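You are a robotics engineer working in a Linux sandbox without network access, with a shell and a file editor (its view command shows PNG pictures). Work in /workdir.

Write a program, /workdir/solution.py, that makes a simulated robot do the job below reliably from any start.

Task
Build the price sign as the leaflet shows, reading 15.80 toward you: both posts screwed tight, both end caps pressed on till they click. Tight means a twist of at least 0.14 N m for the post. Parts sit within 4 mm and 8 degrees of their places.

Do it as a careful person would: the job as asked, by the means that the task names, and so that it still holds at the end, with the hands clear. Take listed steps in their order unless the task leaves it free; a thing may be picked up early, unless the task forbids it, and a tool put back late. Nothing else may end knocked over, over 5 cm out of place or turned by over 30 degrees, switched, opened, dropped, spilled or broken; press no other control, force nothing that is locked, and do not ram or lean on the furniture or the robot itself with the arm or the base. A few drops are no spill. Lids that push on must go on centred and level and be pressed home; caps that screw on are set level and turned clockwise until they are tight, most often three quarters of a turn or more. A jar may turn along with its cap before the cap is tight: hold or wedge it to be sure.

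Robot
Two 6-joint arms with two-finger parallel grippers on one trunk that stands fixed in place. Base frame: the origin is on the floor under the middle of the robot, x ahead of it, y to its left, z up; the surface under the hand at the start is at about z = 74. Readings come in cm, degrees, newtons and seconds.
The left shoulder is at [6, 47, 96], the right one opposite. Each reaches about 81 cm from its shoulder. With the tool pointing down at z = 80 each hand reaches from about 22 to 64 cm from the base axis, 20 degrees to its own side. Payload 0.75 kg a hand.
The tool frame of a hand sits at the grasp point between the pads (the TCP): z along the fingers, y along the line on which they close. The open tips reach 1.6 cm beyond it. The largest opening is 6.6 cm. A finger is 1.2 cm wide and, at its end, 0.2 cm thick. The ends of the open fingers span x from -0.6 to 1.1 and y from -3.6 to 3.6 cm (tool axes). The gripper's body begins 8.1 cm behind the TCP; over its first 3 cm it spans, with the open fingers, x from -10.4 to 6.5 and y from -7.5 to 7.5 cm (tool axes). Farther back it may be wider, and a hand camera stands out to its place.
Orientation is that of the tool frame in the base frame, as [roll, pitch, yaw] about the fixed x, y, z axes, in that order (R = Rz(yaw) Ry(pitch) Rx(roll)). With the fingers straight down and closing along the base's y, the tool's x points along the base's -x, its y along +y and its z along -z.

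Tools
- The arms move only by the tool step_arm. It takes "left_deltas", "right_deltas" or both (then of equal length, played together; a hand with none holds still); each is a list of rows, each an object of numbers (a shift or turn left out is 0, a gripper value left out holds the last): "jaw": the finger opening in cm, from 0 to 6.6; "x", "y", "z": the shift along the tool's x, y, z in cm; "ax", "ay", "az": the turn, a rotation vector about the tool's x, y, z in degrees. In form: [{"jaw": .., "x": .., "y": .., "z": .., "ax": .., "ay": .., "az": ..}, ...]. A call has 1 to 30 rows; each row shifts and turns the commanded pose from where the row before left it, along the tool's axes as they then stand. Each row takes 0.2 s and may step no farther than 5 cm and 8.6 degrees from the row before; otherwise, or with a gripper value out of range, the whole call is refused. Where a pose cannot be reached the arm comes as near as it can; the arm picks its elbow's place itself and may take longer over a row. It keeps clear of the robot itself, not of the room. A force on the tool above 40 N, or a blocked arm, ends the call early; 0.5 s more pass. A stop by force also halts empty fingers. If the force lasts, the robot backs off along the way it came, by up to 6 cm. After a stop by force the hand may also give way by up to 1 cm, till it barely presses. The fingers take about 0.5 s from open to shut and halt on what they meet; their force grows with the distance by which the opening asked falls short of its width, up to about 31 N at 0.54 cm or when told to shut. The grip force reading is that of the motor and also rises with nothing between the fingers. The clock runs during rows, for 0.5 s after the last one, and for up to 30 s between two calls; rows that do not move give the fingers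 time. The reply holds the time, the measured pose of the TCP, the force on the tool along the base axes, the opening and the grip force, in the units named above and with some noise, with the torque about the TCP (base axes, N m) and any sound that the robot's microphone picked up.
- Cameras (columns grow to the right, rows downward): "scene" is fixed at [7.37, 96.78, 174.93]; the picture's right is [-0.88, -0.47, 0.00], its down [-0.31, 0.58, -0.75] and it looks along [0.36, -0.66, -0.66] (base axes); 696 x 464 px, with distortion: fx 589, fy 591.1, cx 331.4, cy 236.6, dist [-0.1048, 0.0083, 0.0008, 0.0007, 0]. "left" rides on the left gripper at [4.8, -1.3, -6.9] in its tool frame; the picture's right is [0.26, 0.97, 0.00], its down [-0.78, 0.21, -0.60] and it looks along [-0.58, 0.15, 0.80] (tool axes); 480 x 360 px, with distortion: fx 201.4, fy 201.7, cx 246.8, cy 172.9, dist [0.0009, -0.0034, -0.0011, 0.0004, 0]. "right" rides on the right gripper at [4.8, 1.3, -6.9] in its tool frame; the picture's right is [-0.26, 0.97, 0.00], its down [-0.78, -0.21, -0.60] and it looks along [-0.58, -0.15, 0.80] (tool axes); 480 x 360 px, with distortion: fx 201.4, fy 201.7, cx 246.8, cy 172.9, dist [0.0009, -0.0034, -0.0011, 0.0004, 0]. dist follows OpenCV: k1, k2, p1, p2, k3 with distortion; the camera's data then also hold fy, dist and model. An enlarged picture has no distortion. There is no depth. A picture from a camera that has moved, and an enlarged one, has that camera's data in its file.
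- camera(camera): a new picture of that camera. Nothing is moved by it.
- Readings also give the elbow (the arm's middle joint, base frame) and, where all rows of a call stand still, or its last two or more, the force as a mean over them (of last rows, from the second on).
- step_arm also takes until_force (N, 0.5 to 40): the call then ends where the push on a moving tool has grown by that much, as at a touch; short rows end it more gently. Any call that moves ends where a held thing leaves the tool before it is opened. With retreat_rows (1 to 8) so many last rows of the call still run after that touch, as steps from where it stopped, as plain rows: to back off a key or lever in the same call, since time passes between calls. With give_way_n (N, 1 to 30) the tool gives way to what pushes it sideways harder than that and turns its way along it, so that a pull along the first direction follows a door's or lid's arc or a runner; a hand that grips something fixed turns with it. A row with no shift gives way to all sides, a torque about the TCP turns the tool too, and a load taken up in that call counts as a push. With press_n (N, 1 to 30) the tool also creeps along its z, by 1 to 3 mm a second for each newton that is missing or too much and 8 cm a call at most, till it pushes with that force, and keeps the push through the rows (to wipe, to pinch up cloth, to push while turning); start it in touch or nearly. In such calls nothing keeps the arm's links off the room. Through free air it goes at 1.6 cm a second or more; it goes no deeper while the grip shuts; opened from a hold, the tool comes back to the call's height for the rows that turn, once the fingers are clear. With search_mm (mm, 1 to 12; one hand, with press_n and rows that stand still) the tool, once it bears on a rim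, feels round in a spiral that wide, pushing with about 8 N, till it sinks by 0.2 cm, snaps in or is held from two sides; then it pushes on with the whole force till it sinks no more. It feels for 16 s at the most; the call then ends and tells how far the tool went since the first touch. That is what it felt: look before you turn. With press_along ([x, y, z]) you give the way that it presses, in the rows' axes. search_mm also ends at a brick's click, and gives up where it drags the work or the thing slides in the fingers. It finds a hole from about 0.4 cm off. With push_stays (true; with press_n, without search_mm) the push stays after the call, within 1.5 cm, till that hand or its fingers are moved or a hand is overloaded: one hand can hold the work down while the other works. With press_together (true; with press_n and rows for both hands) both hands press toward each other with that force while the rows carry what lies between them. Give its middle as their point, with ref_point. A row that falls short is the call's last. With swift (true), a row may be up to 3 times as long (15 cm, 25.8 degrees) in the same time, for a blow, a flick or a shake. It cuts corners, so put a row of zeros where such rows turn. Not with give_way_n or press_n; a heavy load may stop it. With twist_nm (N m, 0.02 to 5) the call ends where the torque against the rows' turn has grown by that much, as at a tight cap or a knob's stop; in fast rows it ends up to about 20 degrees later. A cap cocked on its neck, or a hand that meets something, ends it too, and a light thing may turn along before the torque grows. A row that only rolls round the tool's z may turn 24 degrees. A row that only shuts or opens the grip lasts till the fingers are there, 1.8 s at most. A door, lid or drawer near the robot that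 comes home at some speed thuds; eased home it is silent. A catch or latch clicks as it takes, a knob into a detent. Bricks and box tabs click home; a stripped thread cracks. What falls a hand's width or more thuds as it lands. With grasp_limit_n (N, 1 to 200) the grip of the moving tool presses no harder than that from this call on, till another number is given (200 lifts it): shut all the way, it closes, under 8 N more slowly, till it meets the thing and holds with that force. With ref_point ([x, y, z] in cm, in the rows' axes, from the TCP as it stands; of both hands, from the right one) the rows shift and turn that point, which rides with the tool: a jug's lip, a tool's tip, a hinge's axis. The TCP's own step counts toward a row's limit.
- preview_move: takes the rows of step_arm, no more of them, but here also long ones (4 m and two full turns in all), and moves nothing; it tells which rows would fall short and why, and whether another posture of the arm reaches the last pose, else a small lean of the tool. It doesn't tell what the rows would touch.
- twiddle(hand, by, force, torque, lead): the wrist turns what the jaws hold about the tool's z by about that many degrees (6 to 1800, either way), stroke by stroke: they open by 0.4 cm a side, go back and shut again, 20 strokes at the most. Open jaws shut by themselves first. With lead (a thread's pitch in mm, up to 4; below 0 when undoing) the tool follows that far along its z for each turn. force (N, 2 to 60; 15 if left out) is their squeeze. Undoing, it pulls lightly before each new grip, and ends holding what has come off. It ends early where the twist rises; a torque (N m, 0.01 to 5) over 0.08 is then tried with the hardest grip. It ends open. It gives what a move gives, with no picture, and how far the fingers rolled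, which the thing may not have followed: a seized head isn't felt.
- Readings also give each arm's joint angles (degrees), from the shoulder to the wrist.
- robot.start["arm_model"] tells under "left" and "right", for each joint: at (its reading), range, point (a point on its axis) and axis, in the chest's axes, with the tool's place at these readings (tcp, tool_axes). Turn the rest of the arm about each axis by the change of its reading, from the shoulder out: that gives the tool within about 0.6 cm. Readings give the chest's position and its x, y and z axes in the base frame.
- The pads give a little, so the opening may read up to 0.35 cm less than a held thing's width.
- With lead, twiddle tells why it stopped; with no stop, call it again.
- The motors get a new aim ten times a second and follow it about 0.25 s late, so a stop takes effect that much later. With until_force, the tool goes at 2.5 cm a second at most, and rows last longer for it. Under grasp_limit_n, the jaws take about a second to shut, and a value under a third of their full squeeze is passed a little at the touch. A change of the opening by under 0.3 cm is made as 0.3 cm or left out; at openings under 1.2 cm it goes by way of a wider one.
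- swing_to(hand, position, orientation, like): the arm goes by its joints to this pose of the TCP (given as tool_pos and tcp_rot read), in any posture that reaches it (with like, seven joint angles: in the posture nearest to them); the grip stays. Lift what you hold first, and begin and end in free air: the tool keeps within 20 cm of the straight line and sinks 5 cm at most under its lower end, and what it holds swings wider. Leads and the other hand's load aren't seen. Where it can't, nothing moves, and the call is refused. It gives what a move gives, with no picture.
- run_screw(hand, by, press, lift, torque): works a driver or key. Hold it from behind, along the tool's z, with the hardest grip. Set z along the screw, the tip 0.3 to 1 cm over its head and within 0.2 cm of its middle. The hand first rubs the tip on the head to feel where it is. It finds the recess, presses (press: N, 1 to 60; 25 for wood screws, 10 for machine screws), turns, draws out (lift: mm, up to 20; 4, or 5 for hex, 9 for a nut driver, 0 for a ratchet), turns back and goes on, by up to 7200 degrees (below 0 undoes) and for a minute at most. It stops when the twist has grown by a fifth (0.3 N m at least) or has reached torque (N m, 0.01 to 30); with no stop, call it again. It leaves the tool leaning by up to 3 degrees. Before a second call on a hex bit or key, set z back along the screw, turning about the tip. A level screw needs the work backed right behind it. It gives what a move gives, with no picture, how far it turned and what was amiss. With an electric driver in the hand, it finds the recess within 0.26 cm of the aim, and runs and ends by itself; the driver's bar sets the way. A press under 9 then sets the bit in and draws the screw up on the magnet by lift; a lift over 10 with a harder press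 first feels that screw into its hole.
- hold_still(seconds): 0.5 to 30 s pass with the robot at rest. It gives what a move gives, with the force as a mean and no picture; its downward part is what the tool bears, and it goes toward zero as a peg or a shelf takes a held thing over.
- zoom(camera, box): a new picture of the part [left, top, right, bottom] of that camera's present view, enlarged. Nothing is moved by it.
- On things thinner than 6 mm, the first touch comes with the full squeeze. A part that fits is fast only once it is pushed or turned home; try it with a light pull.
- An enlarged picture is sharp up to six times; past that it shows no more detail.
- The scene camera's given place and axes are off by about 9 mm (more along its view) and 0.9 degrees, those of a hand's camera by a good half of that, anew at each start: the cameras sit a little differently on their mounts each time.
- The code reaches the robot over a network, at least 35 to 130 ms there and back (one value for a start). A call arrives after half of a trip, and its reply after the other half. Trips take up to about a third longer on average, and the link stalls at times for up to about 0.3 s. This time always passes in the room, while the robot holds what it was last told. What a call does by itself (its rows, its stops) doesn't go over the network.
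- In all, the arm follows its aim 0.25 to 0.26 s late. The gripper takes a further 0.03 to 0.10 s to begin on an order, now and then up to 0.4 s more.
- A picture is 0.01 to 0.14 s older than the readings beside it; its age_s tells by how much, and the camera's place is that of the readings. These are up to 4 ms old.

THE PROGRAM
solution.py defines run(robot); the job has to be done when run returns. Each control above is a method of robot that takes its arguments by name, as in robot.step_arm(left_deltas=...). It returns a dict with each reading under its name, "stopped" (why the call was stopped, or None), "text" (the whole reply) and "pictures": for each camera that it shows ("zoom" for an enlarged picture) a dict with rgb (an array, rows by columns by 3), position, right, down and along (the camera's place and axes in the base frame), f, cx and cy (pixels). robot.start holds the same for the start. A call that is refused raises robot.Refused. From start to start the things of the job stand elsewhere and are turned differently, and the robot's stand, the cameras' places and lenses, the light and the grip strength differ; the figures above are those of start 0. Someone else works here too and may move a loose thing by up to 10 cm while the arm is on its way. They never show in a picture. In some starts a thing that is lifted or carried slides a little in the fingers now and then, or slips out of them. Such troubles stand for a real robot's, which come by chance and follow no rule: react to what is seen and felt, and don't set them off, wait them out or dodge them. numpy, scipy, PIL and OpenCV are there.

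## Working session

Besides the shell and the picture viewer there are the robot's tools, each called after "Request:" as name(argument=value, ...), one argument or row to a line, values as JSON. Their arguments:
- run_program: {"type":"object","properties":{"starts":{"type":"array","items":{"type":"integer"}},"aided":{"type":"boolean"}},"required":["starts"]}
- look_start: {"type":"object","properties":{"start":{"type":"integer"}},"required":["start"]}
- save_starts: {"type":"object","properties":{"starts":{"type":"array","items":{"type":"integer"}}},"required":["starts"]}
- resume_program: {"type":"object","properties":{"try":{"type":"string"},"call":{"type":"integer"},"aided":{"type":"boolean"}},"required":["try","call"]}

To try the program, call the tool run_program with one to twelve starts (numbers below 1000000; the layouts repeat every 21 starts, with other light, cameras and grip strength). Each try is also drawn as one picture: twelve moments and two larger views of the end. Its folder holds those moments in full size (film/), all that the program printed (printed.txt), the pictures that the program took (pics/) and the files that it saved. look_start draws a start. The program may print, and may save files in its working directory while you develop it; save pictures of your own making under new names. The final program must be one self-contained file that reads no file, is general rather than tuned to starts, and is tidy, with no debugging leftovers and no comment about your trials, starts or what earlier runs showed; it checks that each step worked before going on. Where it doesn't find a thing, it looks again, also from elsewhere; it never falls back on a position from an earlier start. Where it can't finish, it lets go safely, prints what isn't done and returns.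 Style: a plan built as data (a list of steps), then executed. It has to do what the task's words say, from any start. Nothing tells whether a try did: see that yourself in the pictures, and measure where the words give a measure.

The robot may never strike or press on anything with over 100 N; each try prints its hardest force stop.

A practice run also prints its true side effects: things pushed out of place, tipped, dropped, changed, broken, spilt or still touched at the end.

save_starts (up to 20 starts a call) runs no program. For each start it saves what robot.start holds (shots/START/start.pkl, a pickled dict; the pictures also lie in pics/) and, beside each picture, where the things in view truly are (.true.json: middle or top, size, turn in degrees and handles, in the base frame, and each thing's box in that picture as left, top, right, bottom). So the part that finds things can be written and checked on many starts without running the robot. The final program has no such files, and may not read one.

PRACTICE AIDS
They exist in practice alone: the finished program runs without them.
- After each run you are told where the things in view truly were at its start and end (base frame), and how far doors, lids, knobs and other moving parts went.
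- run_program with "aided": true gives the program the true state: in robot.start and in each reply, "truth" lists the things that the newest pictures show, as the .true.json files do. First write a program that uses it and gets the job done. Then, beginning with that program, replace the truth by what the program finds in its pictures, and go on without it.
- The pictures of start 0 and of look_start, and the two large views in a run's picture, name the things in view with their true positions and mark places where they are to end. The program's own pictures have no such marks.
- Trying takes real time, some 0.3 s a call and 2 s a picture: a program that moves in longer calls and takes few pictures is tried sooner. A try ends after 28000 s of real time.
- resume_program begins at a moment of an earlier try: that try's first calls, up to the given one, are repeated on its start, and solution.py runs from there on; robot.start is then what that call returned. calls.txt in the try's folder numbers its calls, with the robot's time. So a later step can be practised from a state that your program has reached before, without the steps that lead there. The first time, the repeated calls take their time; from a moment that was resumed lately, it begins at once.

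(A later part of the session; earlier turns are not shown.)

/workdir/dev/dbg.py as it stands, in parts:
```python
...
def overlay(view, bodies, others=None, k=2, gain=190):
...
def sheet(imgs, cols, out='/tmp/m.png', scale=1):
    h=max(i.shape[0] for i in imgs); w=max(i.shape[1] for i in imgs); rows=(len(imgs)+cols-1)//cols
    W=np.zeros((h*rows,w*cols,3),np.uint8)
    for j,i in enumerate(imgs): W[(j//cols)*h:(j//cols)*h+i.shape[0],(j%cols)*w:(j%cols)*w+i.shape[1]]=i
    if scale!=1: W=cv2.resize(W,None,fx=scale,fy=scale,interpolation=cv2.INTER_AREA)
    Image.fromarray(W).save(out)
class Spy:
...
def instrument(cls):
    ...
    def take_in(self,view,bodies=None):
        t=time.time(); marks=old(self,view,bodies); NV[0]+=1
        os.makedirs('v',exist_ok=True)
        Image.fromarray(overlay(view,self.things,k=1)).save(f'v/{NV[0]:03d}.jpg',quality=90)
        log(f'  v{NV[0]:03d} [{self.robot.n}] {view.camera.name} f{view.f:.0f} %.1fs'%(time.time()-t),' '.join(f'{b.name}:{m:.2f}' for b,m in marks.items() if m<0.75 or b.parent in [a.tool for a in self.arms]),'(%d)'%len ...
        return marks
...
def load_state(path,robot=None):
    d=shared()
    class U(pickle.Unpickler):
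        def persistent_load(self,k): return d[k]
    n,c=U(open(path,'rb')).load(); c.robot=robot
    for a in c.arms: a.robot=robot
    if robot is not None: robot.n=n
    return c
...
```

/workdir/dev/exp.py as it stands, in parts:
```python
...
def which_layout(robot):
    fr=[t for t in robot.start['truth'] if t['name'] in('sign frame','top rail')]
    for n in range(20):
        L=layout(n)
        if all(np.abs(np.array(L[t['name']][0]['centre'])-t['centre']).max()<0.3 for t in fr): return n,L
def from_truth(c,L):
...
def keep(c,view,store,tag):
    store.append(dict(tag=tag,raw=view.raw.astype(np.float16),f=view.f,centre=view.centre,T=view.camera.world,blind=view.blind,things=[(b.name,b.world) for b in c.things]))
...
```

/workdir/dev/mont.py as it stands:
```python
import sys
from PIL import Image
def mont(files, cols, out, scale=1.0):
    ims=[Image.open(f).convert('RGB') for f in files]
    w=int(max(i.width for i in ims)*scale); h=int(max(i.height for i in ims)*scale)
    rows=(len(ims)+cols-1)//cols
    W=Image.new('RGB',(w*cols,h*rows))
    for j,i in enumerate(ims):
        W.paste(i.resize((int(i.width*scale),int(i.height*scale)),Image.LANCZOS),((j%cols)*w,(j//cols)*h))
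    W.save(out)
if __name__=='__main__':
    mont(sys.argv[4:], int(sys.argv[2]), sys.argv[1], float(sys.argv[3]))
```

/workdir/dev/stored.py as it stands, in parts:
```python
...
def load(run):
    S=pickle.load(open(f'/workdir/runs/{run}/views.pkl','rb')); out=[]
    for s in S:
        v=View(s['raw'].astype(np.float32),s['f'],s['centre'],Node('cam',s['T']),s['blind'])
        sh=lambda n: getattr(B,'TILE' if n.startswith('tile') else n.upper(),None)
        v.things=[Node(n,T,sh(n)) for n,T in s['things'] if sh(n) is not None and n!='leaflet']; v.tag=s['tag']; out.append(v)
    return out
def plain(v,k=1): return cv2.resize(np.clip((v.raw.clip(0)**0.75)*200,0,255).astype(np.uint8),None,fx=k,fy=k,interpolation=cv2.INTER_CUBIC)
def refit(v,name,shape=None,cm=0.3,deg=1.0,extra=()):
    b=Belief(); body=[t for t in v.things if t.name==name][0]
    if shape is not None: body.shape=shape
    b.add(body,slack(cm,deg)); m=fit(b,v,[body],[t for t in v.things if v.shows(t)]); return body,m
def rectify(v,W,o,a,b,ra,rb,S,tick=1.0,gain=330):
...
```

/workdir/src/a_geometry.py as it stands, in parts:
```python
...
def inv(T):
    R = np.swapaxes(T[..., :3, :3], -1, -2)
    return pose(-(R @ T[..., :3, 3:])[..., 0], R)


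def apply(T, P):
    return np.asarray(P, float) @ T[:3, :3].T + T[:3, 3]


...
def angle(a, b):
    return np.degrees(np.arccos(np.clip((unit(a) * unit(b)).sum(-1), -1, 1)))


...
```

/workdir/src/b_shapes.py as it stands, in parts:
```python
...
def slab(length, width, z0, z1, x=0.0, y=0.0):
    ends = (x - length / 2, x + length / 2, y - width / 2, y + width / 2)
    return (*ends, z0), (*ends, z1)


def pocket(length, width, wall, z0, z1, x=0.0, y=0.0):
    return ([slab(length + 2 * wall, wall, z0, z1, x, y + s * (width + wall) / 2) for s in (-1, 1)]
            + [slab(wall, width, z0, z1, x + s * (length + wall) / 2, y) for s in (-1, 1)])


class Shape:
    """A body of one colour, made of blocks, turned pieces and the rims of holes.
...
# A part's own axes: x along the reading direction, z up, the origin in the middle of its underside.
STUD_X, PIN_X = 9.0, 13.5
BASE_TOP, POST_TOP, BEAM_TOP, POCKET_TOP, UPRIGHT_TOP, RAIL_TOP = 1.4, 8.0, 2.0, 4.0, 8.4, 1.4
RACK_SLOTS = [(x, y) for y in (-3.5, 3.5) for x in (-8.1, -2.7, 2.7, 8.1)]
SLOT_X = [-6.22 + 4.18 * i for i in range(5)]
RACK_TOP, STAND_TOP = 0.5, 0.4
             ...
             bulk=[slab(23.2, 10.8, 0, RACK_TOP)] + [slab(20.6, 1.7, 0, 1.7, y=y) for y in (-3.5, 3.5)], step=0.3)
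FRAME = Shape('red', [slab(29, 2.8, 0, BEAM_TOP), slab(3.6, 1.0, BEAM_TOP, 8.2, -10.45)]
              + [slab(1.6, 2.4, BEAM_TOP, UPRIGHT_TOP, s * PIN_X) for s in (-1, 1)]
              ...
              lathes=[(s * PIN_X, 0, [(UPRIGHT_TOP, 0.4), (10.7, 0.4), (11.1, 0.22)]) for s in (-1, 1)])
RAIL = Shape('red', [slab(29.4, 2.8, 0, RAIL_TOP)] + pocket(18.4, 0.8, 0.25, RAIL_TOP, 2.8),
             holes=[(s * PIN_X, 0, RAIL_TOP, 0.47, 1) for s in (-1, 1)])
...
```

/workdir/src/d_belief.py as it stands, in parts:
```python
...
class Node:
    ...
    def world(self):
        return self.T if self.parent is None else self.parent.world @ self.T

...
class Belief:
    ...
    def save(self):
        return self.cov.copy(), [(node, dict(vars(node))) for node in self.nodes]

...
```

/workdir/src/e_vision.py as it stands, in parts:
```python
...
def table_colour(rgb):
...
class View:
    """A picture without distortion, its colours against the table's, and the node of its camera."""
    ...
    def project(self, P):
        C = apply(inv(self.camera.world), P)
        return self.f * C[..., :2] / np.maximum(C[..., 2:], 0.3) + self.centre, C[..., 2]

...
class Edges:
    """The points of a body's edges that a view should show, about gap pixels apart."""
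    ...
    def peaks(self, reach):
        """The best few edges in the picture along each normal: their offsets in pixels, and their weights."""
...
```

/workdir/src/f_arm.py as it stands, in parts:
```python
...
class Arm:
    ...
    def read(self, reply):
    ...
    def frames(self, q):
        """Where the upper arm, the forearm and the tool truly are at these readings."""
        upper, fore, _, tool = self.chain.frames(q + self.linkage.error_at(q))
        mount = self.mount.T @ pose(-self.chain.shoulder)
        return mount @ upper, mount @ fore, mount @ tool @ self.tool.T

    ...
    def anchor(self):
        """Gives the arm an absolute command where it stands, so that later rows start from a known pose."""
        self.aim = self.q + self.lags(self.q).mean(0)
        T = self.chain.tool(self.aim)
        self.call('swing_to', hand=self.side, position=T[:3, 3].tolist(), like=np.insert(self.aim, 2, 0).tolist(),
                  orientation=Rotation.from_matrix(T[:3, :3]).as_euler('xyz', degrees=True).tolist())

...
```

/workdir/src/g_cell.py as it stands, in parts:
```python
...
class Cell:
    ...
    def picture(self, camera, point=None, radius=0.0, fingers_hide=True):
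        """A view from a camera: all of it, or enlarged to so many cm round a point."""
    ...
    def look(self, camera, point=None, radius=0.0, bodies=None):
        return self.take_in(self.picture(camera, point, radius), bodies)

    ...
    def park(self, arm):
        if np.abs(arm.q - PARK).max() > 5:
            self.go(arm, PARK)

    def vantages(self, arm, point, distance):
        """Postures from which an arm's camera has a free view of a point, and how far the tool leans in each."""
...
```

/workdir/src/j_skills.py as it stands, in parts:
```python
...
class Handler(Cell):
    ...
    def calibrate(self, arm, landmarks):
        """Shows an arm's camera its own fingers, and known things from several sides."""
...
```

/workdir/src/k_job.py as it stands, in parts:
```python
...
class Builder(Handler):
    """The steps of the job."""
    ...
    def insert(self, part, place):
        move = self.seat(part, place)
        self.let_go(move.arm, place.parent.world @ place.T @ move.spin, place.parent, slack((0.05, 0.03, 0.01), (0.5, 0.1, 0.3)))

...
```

View /workdir/runs/025_start10/film.png

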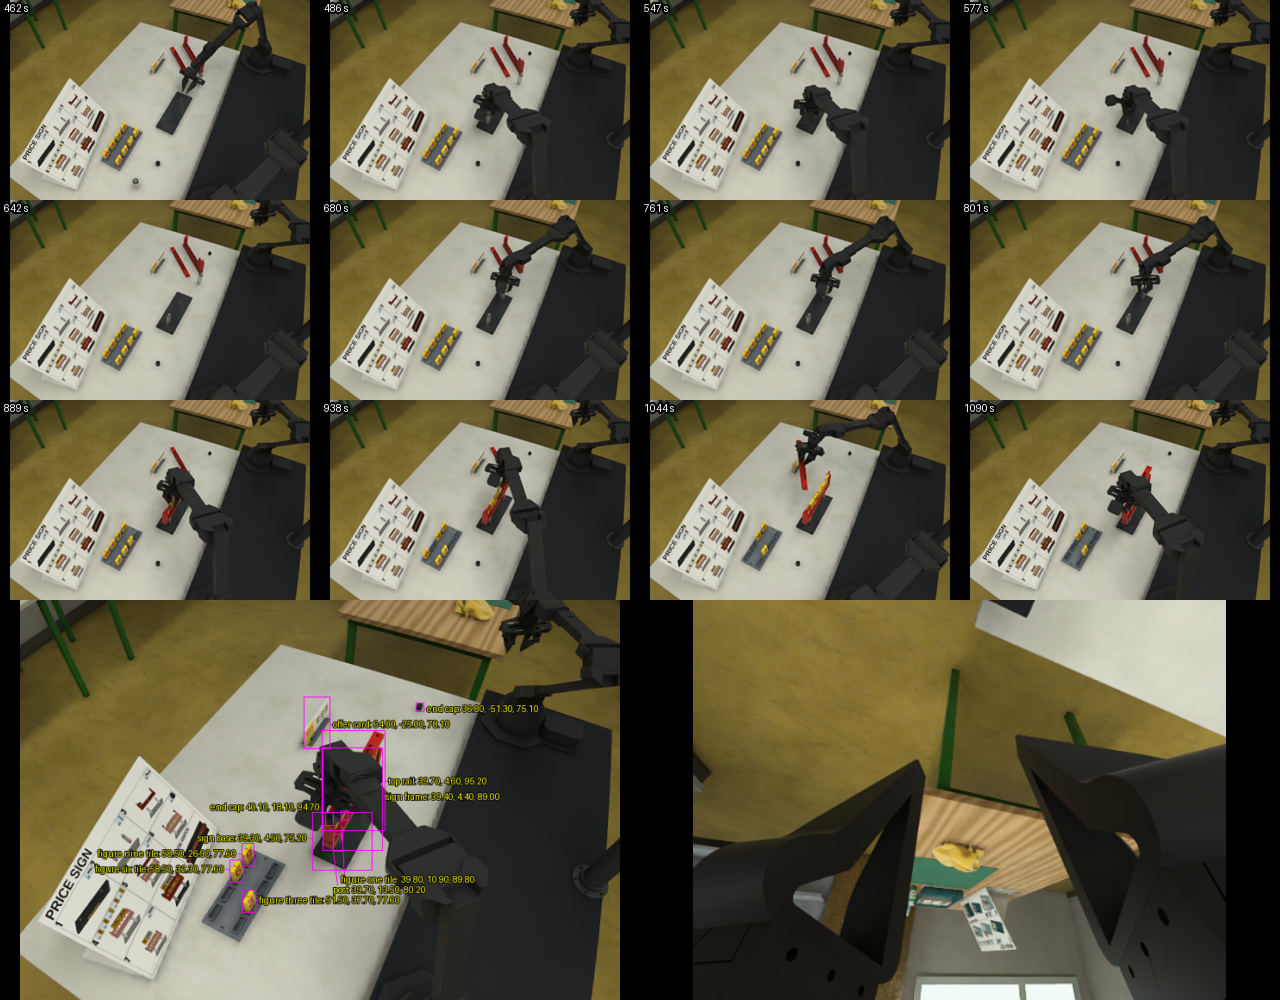

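```bash
cd /workdir; awk '/## 10/,/## 11/' runs/025_start10/log.txt | cut -c1-130 | tail -17; awk '/## 14/,/## 15/' runs/025_start10/log.txt | cut -c1-130 | tail -17
```

```text
     glide [520] [-0.03 -0.06  0.2 ] 0.3 deg F [ 14.2 -16.4   2.9]
  v056 [521] scene f2738 0.1s base:0.60 tile1:0.95 (4)
  v057 [522] left f443 0.1s tile1:0.99 (3)
     nudge [523] [-0.03 -0.04  0.8 ] -> [-0.07  0.06  0.14] 0.3 deg F [ 2.4 -3.5  5. ]
  v058 [524] left f429 0.1s tile1:1.00 (3)
     nudge [525] [-0.09  0.06  0.38] -> [-0.09  0.07 -0.21] 0.5 deg F [-10.7  10.9  -1. ]
     nudge [526] [-0.09  0.07 -0.21] -> [ 0.01 -0.08 -0.19] 0.4 deg F [  9.  -10.8  -0.5]
     nudge [527] [ 0.01 -0.08 -0.19] -> [ 0.11 -0.01  0.09] 0.3 deg F [-4.   3.3 -7.8]
     nudge [528] [ 0.11 -0.01  0.54] -> [ 0.09 -0.02  0.19] 0.3 deg F [ 1.3 -0.1  3.1]
     nudge [529] [ 0.09 -0.02  0.59] -> [ 0.09 -0.07  0.29] 0.3 deg F [ 2.2 -1.9  6.1]
     glide [530] [ 0.16 -0.03  2.  ] 1.8 deg F [-7.2  8.5 21.7]
  lowered tile1 1.5943639305359625 [ 0.24  0.39  1.6   1.37 -1.5  -0.08]
     glide [532] [ 0.01 -0.1  -0.11] 0.1 deg F [-1.4  2.3 -8.9]
  v059 [533] left f197 0.1s tile1:0.39 (4)
  v060 [533] left f197 0.1s  (4)
== saved s11 at call 533
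## 11 seat the tile5
  v089 [616] scene f2855 0.1s base:0.00 post:0.60 (5)
  v090 [617] left f459 0.1s tile0:1.00 frame:0.57 (3)
     nudge [618] [ 0.03 -0.01  0.39] -> [-0.02  0.05  0.08] 0.2 deg F [ 20.2 -27.4   4. ]
  v091 [619] left f450 0.1s tile0:1.00 frame:0.61 (3)
     nudge [620] [-0.02  0.05  0.32] -> [-0.07 -0.04  0.21] 0.4 deg F [ 19.4 -26.7   4.2]
     nudge [621] [-0.07 -0.04  0.21] -> [-0.02  0.08 -0.33] 0.3 deg F [ 7.6 -9.8  5. ]
     nudge [622] [-0.02  0.08 -0.33] -> [-0.03  0.1  -0.2 ] 0.3 deg F [-16.5  22.5  -6. ]
     nudge [623] [-0.03  0.1   0.25] -> [0.04 0.05 0.1 ] 0.2 deg F [ 3.7 -6.1  5.5]
     nudge [624] [0.04 0.05 0.5 ] -> [0.05 0.05 0.06] 0.3 deg F [ 2.3 -2.7  5.9]
     glide [625] [-0.03 -0.51  1.52] 2.0 deg F [ 10.4 -15.3  18.1]
  lowered tile0 1.1437863914971302 [ 0.63  0.1   1.15  0.75 -1.79  0.09]
     glide [627] [-0.06  0.03 -0.14] 0.3 deg F [ 12.7 -17.   -1.7]
  v092 [628] left f197 0.2s base:0.37 tile1:0.00 tile0:0.11 frame:0.62 cap:0.67 (8)
  v093 [628] left f197 0.2s base:0.37 tile1:0.00 tile0:0.17 frame:0.62 cap:0.67 (8)
  v094 [628] left f197 0.3s base:0.40 tile1:0.00 tile0:0.74 frame:0.69 cap:0.67 (8)
== saved s15 at call 628
## 15 seat the rail
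```

```bash
cd /workdir; rm -f /tmp/m.png; python3 dev/mont.py /tmp/m.png 3 1 runs/025_start10/v/{056,058,060,089,091,094}.jpg
```

```text
(no output)
```

View /tmp/m.png

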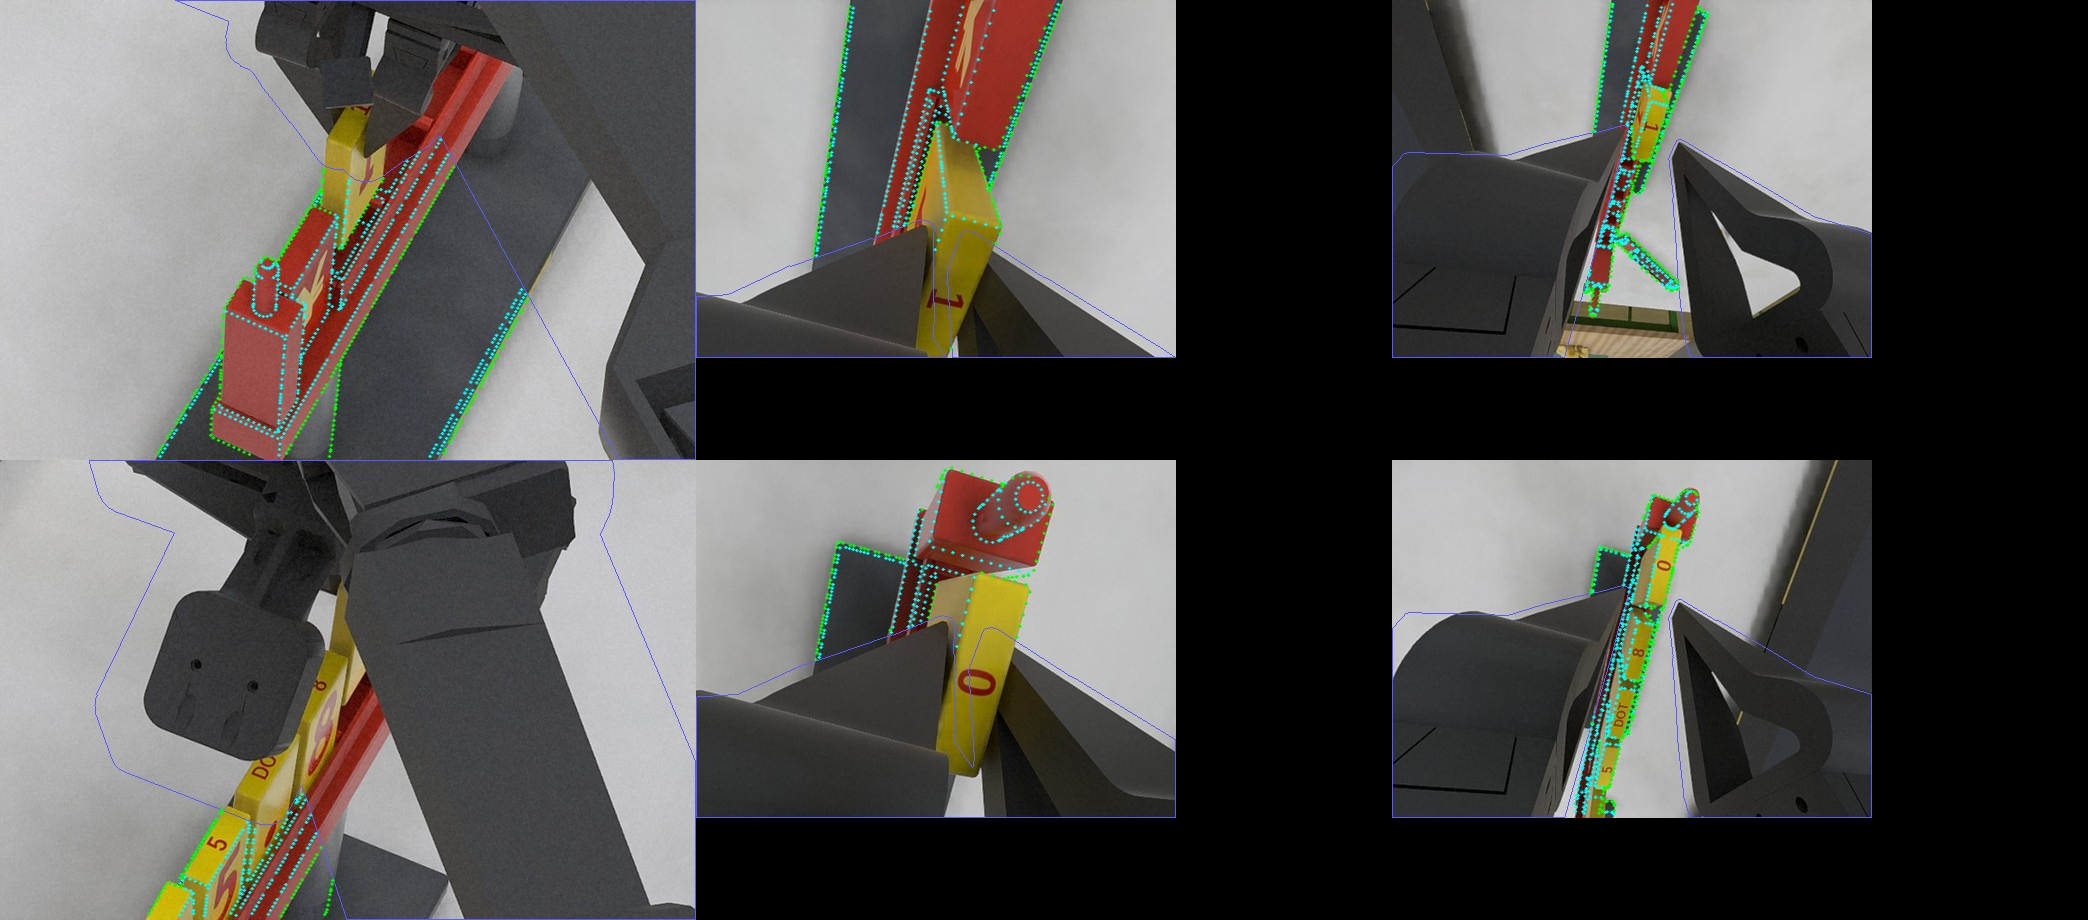

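```bash
cd /workdir; cat > solution.py <<'EOF'
import sys; sys.path.insert(0,'/workdir/dev')
from drive import *
def run(robot):
    robot=Spy(robot); instrument(Cell)
    c=load_state('/workdir/runs/025_start10/s15.pkl',robot); S=[]
    for a in c.arms: c.park(a)
    robot.camera(camera='scene')
    for t in robot.truth: log(t['name'],t['centre'],t['yaw'],t['tilt'],t['foot_top_z'])
    for x in (-7,7):
        v=c.picture(c.scene,apply(c.frame.world,(x,0,5)),9); c.take_in(v,[c.frame,c.base]); keep(c,v,S,'scene')
    arm=c.left
    for x in (-7,8):
        p=apply(c.frame.world,(x,0,4)); q,lean=c.vantages(arm,p,18)
        eye=(arm.frames(q)[2]@arm.camera.T)[:,:3,3]
        k=angle(eye-p,(-1,0,0.7)).argmin(); c.go(arm,q[k],OPEN)
        c.look(arm.camera,bodies=[c.frame,c.base]); v=c.picture(arm.camera,p,7); c.take_in(v,[c.frame]); keep(c,v,S,'hand')
        for t in robot.truth: log(t['name'],t['centre'],t['yaw'],t['tilt'],t['foot_top_z'])
    pickle.dump(S,open('views.pkl','wb'))
EOF
```

```text
(no output)
```

Request:
resume_program(
  try="025_start10",
  call=628,
  aided=true,
)

```text
start 10: the program ran to its end; ended at 1029 s after 10 calls; force stops 1, the hardest at 40 N; side effects: none; picture: runs/026_start10/film.png
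truly, at the start (base frame, cm): sign frame middle [50.5, -24.9, 79.5], turned -88.0 degrees; figure one tile middle [51.5, 26.9, 77.6], turned -90.0 degrees; figure five tile middle [58.5, 37.7, 77.6], turned -90.0 degrees; point tile middle [51.5, 32.3, 77.6], turned -90.0 degrees; figure eight tile middle [51.5, 43.1, 77.6], turned -90.0 degrees; figure zero tile middle [58.5, 43.1, 77.6], turned -90.0 degrees; top rail middle [58.1, -25.3, 75.4], turned 100.0 degrees; offer card middle [64.0, -25.0, 78.1], turned -90.0 degrees; post middle [32.4, 17.3, 75.2], turned 114.0 degrees; post middle [38.1, -9.6, 75.2], turned 55.0 degrees; end cap middle [44.2, 8.7, 75.1], turned 26.0 degrees; end cap middle [47.3, -5.0, 75.1], turned 51.0 degrees; sign base middle [60.0, 5.0, 75.2], turned -90.0 degrees
truly, at the end (base frame, cm): sign frame middle [39.3, 4.5, 89.0], turned -92.0 degrees; figure one tile middle [39.6, 11.0, 88.7], turned -92.0 degrees; figure five tile middle [39.2, 5.7, 88.8], turned 171.0 degrees; point tile middle [39.0, -2.5, 88.8], turned 151.0 degrees; figure eight tile middle [51.5, 43.1, 77.6], turned -90.0 degrees; figure zero tile middle [58.5, 43.1, 77.6], turned -90.0 degrees; top rail middle [52.8, -34.4, 75.4], turned 134.0 degrees; offer card middle [64.0, -25.0, 78.1], turned -90.0 degrees; post middle [39.6, 13.4, 80.2], turned 160.0 degrees; post middle [38.9, -4.5, 80.2], turned 147.0 degrees; end cap middle [35.0, 35.3, 75.1], turned -154.0 degrees; end cap middle [36.8, -51.3, 75.1], turned -109.0 degrees; sign base middle [39.3, 4.5, 75.2], turned -92.0 degrees; figure nine tile middle [58.5, 26.9, 77.6], turned -90.0 degrees
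```

```bash
cd /workdir; cat runs/026_start10/log.txt | cut -c1-130 | head -24; rm -f /tmp/m.png; python3 - <<'EOF'
import sys; sys.path.insert(0,'dev')
from stored import *
V=load('026_start10')
sheet([plain(v) for v in V],2)
EOF
```

```text
sign frame [39.3, 4.5, 89.0] -92.0 0 [83.4, 94.5]
figure one tile [39.6, 11.0, 88.7] -92.0 0 [85.6, 91.8]
figure five tile [39.2, 5.7, 88.8] 171.0 90 [87.0, 90.6]
point tile [39.0, -2.5, 88.8] 151.0 90 [87.0, 90.6]
figure eight tile [51.5, 43.1, 77.6] -90.0 0 [74.5, 80.7]
figure zero tile [58.5, 43.1, 77.6] -90.0 0 [74.5, 80.7]
top rail [52.8, -34.4, 75.4] 134.0 0 [74.0, 76.8]
offer card [64.0, -25.0, 78.1] -90.0 0 [74.4, 81.9]
post [39.6, 13.4, 80.2] 160.0 0 [75.4, 85.0]
post [38.9, -4.5, 80.2] 147.0 0 [75.4, 85.0]
end cap [35.0, 35.3, 75.1] -154.0 0 [74.0, 76.2]
end cap [36.8, -51.3, 75.1] -109.0 0 [74.0, 76.2]
  v001 [631] scene f2584 0.1s base:0.67 frame:0.70 (2)
  v002 [632] scene f2757 0.1s base:0.53 frame:0.05 (2)
  v003 [634] left f197 0.1s frame:0.66 (2)
  v004 [635] left f468 0.1s frame:0.56 (1)
sign frame [39.3, 4.5, 89.0] -92.0 0 [83.4, 94.5]
figure one tile [39.6, 11.0, 88.7] -92.0 0 [85.6, 91.8]
figure five tile [39.2, 5.7, 88.8] 171.0 90 [87.0, 90.6]
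point tile [39.0, -2.5, 88.8] 151.0 90 [87.0, 90.6]
figure eight tile [51.5, 43.1, 77.6] -90.0 0 [74.5, 80.7]
figure zero tile [58.5, 43.1, 77.6] -90.0 0 [74.5, 80.7]
top rail [52.8, -34.4, 75.4] 134.0 0 [74.0, 76.8]
offer card [64.0, -25.0, 78.1] -90.0 0 [74.4, 81.9]
```

View /tmp/m.png

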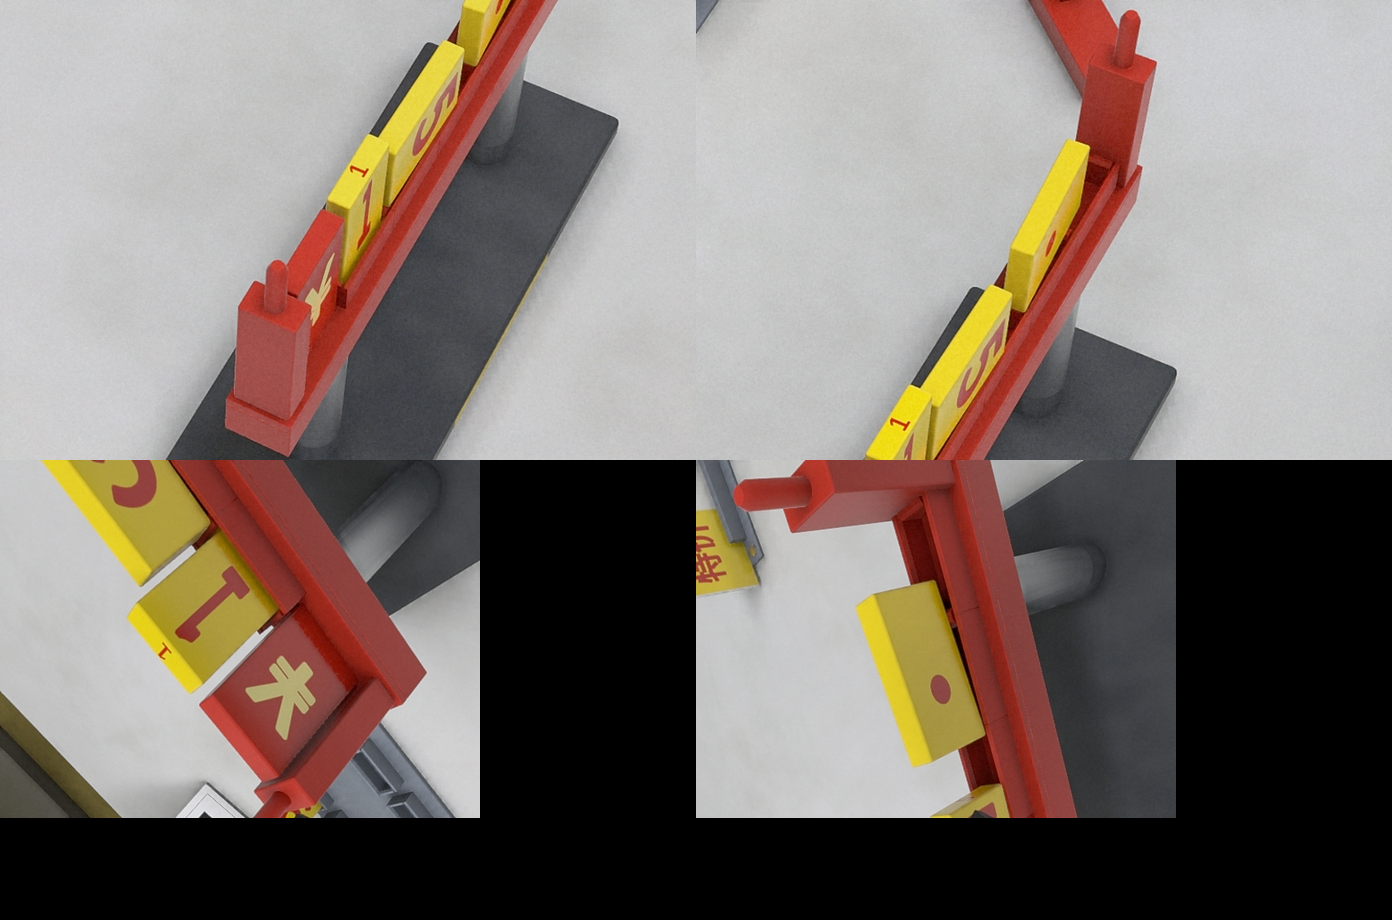

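```bash
cd /workdir; rm -f /tmp/m.png; python3 - <<'EOF'
import sys; sys.path.insert(0,'dev')
from stored import *
V=load('026_start10'); ims=[]
for i,ra in ((2,(-15,-1)),(3,(1,15))):
    v=V[i]; v.things=[t for t in v.things if t.name in('frame',)]
    b,m=refit(v,'frame',cm=0.2,deg=0.5); print(m.values(), apply(inv(b.world),v.camera.at))
    ims.append(rectify(v,b.world,(0,-0.85 if i==3 else -0.5,0),X,Z,ra,(-0.5,11.5),48,gain=300))
sheet(ims,2)
EOF
```

```text
dict_values([0.5652173913043478]) [ -7.01 -14.71  19.43]
dict_values([0.5178571428571429]) [  6.48 -13.44  22.4 ]
```

View /tmp/m.png

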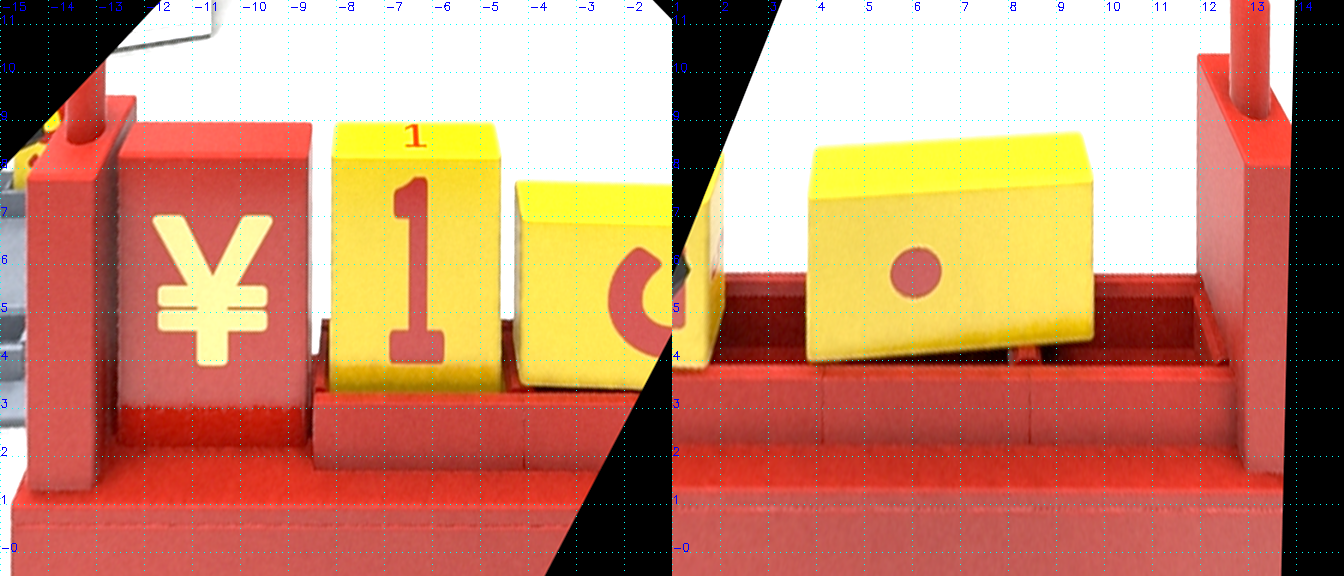

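```bash
cd /workdir
cat > solution.py <<'EOF'
import sys; sys.path.insert(0,'/workdir/dev')
from drive import *
def mosaic(c,arm,point,radius,n=3):
    lens=c.lenses[arm.side]; p=apply(inv(arm.camera.world),point); mid=lens['f']*p[:2]/p[2]+(lens['cx'],lens['cy'])
    half=np.array([4/3,1])*radius*lens['f']/p[2]; half=np.minimum(half,(240,180)); mid=mid.clip(half,np.array([480,360])-half)
    F=lens['f']*240*n/half[0]; C=(np.array([lens['cx'],lens['cy']])-(mid-half))*F/lens['f']
    out=np.zeros((360*n,480*n,3),np.float32); U,V=np.meshgrid(np.arange(480*n,dtype=np.float32),np.arange(360*n,dtype=np.float32)); wsum=np.zeros(out.shape[:2],np.float32)
    for i in range(n):
        for j in range(n):
            a=mid-half+2*half*np.array([i,j])/n; box=np.r_[np.maximum(a-half*0.04,0),np.minimum(a+2*half/n+half*0.04,(480,360))]
            s=c.robot.zoom(camera=arm.side,box=box.tolist())['pictures']['zoom']
            mu,mv=((U-C[0])/F*s['f']+s['cx']).astype(np.float32),((V-C[1])/F*s['f']+s['cy']).astype(np.float32)
            im=cv2.remap(s['rgb'].astype(np.float32),mu,mv,cv2.INTER_CUBIC); w=cv2.remap(np.ones(s['rgb'].shape[:2],np.float32),mu,mv,cv2.INTER_LINEAR)>0.99
            both=w&(wsum>0); g=(out[both].mean()/im[both].mean()) if both.sum()>100 else 1
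            new=w&(wsum==0); out[new]=im[new]*g; wsum[new]=1
    return View(out/table_colour(out),F,C,arm.camera)
def run(robot):
    robot=Spy(robot); instrument(Cell); c=Builder(robot); n,L=which_layout(robot); from_truth(c,L); c.things.remove(c.leaflet); S=[]
    for arm in c.arms: arm.anchor()
    arm=c.right; c.calibrate(arm,[c.base,c.rack,c.frame,c.rail])
    for body,p,d,dist,rad in ((c.frame,(0,0,5),(0,-1,0.7),26,13),(c.frame,(0,0,5),(0,0.05,1),28,13),(c.frame,(0,0,5),(0,1,1.2),26,13),(c.rail,(0,0,1),(0,0,1),26,13),(c.rail,(0,0,1),(0,-1,1),26,13),(c.card,(0,0,3),(0,-1,0.8),24,10),(c.card,(0,0,3),(0.8,-0.5,1),22,9)):
        p=apply(body.world,p); q,lean=c.vantages(arm,p,dist); E=arm.frames(q)[2]@arm.camera.T
        cost=angle(E[:,:3,3]-p,body.world[:3,:3]@d)+30*(1-np.abs(E[:,:3,0]@body.world[:3,0]))
        c.go(arm,q[cost.argmin()],OPEN); c.look(arm.camera); v=mosaic(c,arm,p,rad); keep(c,v,S,body.name)
        Image.fromarray(np.clip(v.raw.clip(0)**0.75*200,0,255).astype(np.uint8)).save(f'mos{len(S)}.jpg',quality=92)
    pickle.dump(S,open('views.pkl','wb'))
EOF
```

```text
(no output)
```

Request:
run_program(
  starts=[6],
  aided=true,
)

```text
start 6: the program ran to its end; ended at 102 s after 100 calls; force stops 0; side effects: none; picture: runs/027_start6/film.png
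truly, at the start (base frame, cm): sign frame middle [36.2, -11.3, 79.5], turned -63.0 degrees; figure one tile middle [56.5, 31.9, 77.6], turned -90.0 degrees; figure five tile middle [63.5, 42.7, 77.6], turned -90.0 degrees; point tile middle [56.5, 37.3, 77.6], turned -90.0 degrees; figure eight tile middle [56.5, 48.1, 77.6], turned -90.0 degrees; figure zero tile middle [63.5, 48.1, 77.6], turned -90.0 degrees; top rail middle [54.5, -20.3, 75.4], turned -73.0 degrees; offer card middle [69.0, -20.0, 78.1], turned -90.0 degrees; post middle [41.7, 24.6, 75.2], turned -158.0 degrees; post middle [53.9, 6.7, 75.2], turned 122.0 degrees; end cap middle [49.6, 21.3, 75.1], turned -98.0 degrees; end cap middle [42.2, 9.3, 75.1], turned -180.0 degrees
truly, at the end (base frame, cm): sign frame middle [36.2, -11.3, 79.5], turned -63.0 degrees; figure one tile middle [56.5, 31.9, 77.6], turned -90.0 degrees; figure five tile middle [63.5, 42.7, 77.6], turned -90.0 degrees; point tile middle [56.5, 37.3, 77.6], turned -90.0 degrees; figure eight tile middle [56.5, 48.1, 77.6], turned -90.0 degrees; figure zero tile middle [63.5, 48.1, 77.6], turned -90.0 degrees; top rail middle [54.5, -20.3, 75.4], turned -73.0 degrees; offer card middle [69.0, -20.0, 78.1], turned -90.0 degrees; post middle [41.7, 24.6, 75.2], turned -158.0 degrees; post middle [53.9, 6.7, 75.2], turned 122.0 degrees; end cap middle [49.6, 21.3, 75.1], turned -98.0 degrees; end cap middle [42.2, 9.3, 75.1], turned -180.0 degrees; sign base middle [65.0, 10.0, 75.2], turned -90.0 degrees
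```

```bash
cd /workdir; python3 - <<'EOF'
def sub(f,a,b,n=1):
    s=open(f).read(); assert a in s,(f,a); open(f,'w').write(s.replace(a,b,n))
sub('src/b_shapes.py',"STUD_X, PIN_X = 9.0, 13.5","STUD_X, PIN_X = 9.0, 13.7")
sub('src/b_shapes.py',"1.4, 8.0, 2.0, 4.0, 8.4, 1.4","1.4, 8.0, 2.2, 4.0, 8.4, 1.4")
sub('src/b_shapes.py',"-6.22 + 4.18 * i","-6.45 + 4.3 * i")
s=open('src/b_shapes.py').read()
a=s.index("FRAME = Shape("); b=s.index("RAIL = Shape")
s=s[:a]+'''FRAME = Shape('red', [slab(29, 2.8, 0, BEAM_TOP), slab(4.0, 1.0, BEAM_TOP, 8.3, -10.75)]
              + [slab(1.4, 2.4, BEAM_TOP, UPRIGHT_TOP, s * PIN_X) for s in (-1, 1)]
              + [slab(21.5, 0.22, BEAM_TOP, POCKET_TOP, SLOT_X[2], s * 0.74) for s in (-1, 1)]
              + [slab(0.4, 1.26, BEAM_TOP, POCKET_TOP, x + 2.15) for x in SLOT_X[:4]]
              + [slab(0.2, 1.26, BEAM_TOP, POCKET_TOP, SLOT_X[2] + s * 10.65) for s in (-1, 1)],
              lathes=[(s * PIN_X, 0, [(UPRIGHT_TOP, 0.4), (10.7, 0.4), (11.1, 0.22)]) for s in (-1, 1)])
'''+s[b:]
open('src/b_shapes.py','w').write(s)
EOF
rm -f /tmp/m.png; python3 - <<'EOF'
import sys; sys.path.insert(0,'dev')
from stored import *
V=load('027_start6'); ims=[]
for i in (0,1):
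    v=V[i]; b,m=refit(v,'frame',cm=0.1,deg=0.3); print(m.values(), apply(inv(b.world),v.camera.at))
    im=overlay(v,[b],k=1); uv=v.project(apply(b.world,b.shape.box))[0]; lo=uv.min(0).clip(10).astype(int)-10; hi=uv.max(0).astype(int)+10
    ims.append(im[lo[1]:hi[1],lo[0]:hi[0]])
print([i.shape for i in ims])
sheet(ims,1)
EOF
```

```text
dict_values([0.5071139963365149]) [ -1.79 -22.02  18.76]
dict_values([0.9005248151056324]) [-0.96 -2.25 32.76]
[(593, 1347, 3), (410, 1440, 3)]
```

View /tmp/m.png

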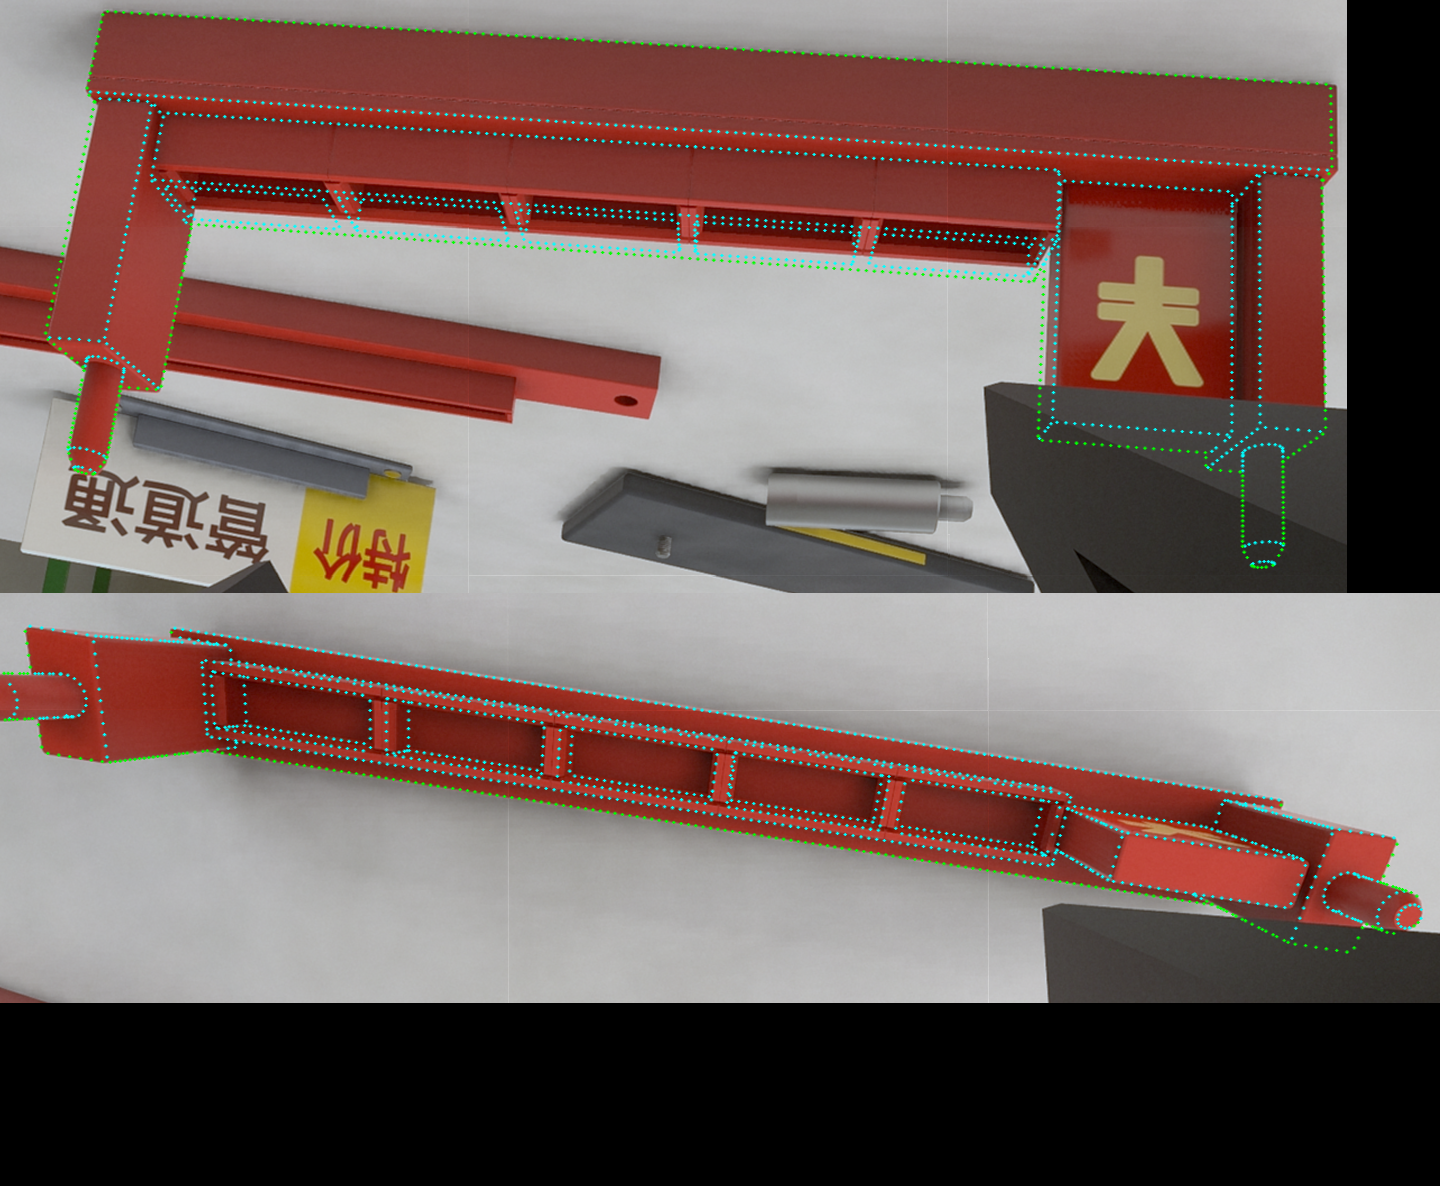

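```bash
cd /workdir; cat > dev/t_dims.py <<'EOF'
from stored import *
V=load('027_start6')
def frame(p):
    return Shape('red', [slab(29, p['bw'], 0, p['bt']), slab(p['pw'], p['pd'], p['bt'], p['pt'], p['px'])]
              + [slab(p['uw'], p['ud'], p['bt'], p['ut'], s * p['ux']) for s in (-1, 1)]
              + [slab(21.5, 0.22, p['bt'], p['wt'], 2.15, s * (p['wy']-0.11)) for s in (-1, 1)]
              + [slab(p['dw'], 2*p['wy']-0.44, p['bt'], p['wt'], x + 2.15) for x in SLOT_X[:4]]
              + [slab(0.2, 2*p['wy']-0.44, p['bt'], p['wt'], SLOT_X[2] + s * 10.65) for s in (-1, 1)],
              lathes=[(s * p['ux'], 0, [(p['ut'], p['pr']), (p['ps'], p['pr']), (11.1, 0.22)]) for s in (-1, 1)])
def rail(p):
    return Shape('red', [slab(29.4, p['w'], 0, p['t'])] + pocket(p['l'], p['s'], p['wall'], p['t'], 2.8), holes=[(s * p['hx'], 0, p['t'], p['hr'], 1) for s in (-1, 1)])
def score(views,name,shape):
    tot=0
    for v in views:
        b,m=refit(v,name,shape,cm=0.05,deg=0.2); e=Edges(v,b,[b],gap=5,most=3000); where,w=e.peaks(7)
        tot+=((w*np.exp(-0.5*(where/1.6)**2)).max(1)-0.12).sum()
    return tot
def opt(views,name,make,p):
    best=score(views,name,make(p))
    for step in (0.15,0.08,0.04):
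        for k in p:
            for s in (1,-1):
                while True:
                    q=dict(p); q[k]+=s*step; sc=score(views,name,make(q))
                    if sc>best: best,p=sc,q
                    else: break
        print(name,round(best),{k:round(v,2) for k,v in p.items()},flush=True)
    return p
opt(V[:3],'frame',frame,dict(wt=3.6,bt=2.2,bw=2.8,pw=3.9,pd=1.0,pt=8.3,px=-10.75,uw=1.4,ud=2.4,ut=8.4,ux=13.7,wy=0.85,dw=0.45,pr=0.4,ps=10.7))
opt(V[3:5]+V[:1],'rail',rail,dict(w=2.8,t=1.4,l=18.4,s=0.8,wall=0.25,hx=13.7,hr=0.47))
EOF
cd dev; time python3 t_dims.py; cd ..; rm -f /tmp/m.png; python3 - <<'EOF'
import sys; sys.path.insert(0,'dev')
from stored import *
V=load('027_start6'); ims=[]
for i in (5,6):
    v=V[i]; b=[t for t in v.things if t.name in('card','stand')]
    im=overlay(v,b,k=1); uv=v.project(apply(b[1].world,b[1].shape.box))[0]; lo=uv.min(0).clip(90).astype(int)-90; hi=uv.max(0).astype(int)+90
    ims.append(im[lo[1]:hi[1],lo[0]:hi[0]])
sheet(ims,2,scale=0.7)
EOF
```

```text
frame 1121 {'wt': 3.6, 'bt': 2.2, 'bw': 2.8, 'pw': 4.05, 'pd': 1.0, 'pt': 8.3, 'px': -10.9, 'uw': 1.25, 'ud': 2.4, 'ut': 8.4, 'ux': 13.7, 'wy': 0.85, 'dw': 0.6, 'pr': 0.4, 'ps': 10.7}
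frame 1189 {'wt': 3.6, 'bt': 2.28, 'bw': 2.8, 'pw': 3.97, 'pd': 1.0, 'pt': 8.3, 'px': -10.82, 'uw': 1.25, 'ud': 2.4, 'ut': 8.48, 'ux': 13.7, 'wy': 0.85, 'dw': 0.6, 'pr': 0.4, 'ps': 10.7}
frame 1195 {'wt': 3.6, 'bt': 2.28, 'bw': 2.8, 'pw': 3.97, 'pd': 1.0, 'pt': 8.34, 'px': -10.82, 'uw': 1.29, 'ud': 2.4, 'ut': 8.48, 'ux': 13.7, 'wy': 0.85, 'dw': 0.6, 'pr': 0.4, 'ps': 10.7}
rail 839 {'w': 2.8, 't': 1.4, 'l': 18.25, 's': 0.65, 'wall': 0.25, 'hx': 13.55, 'hr': 0.47}
rail 880 {'w': 2.8, 't': 1.32, 'l': 18.17, 's': 0.73, 'wall': 0.25, 'hx': 13.63, 'hr': 0.47}
rail 931 {'w': 2.8, 't': 1.36, 'l': 18.21, 's': 0.69, 'wall': 0.25, 'hx': 13.63, 'hr': 0.47}
real	0m24.271s
user	0m41.624s
sys	0m1.181s
```

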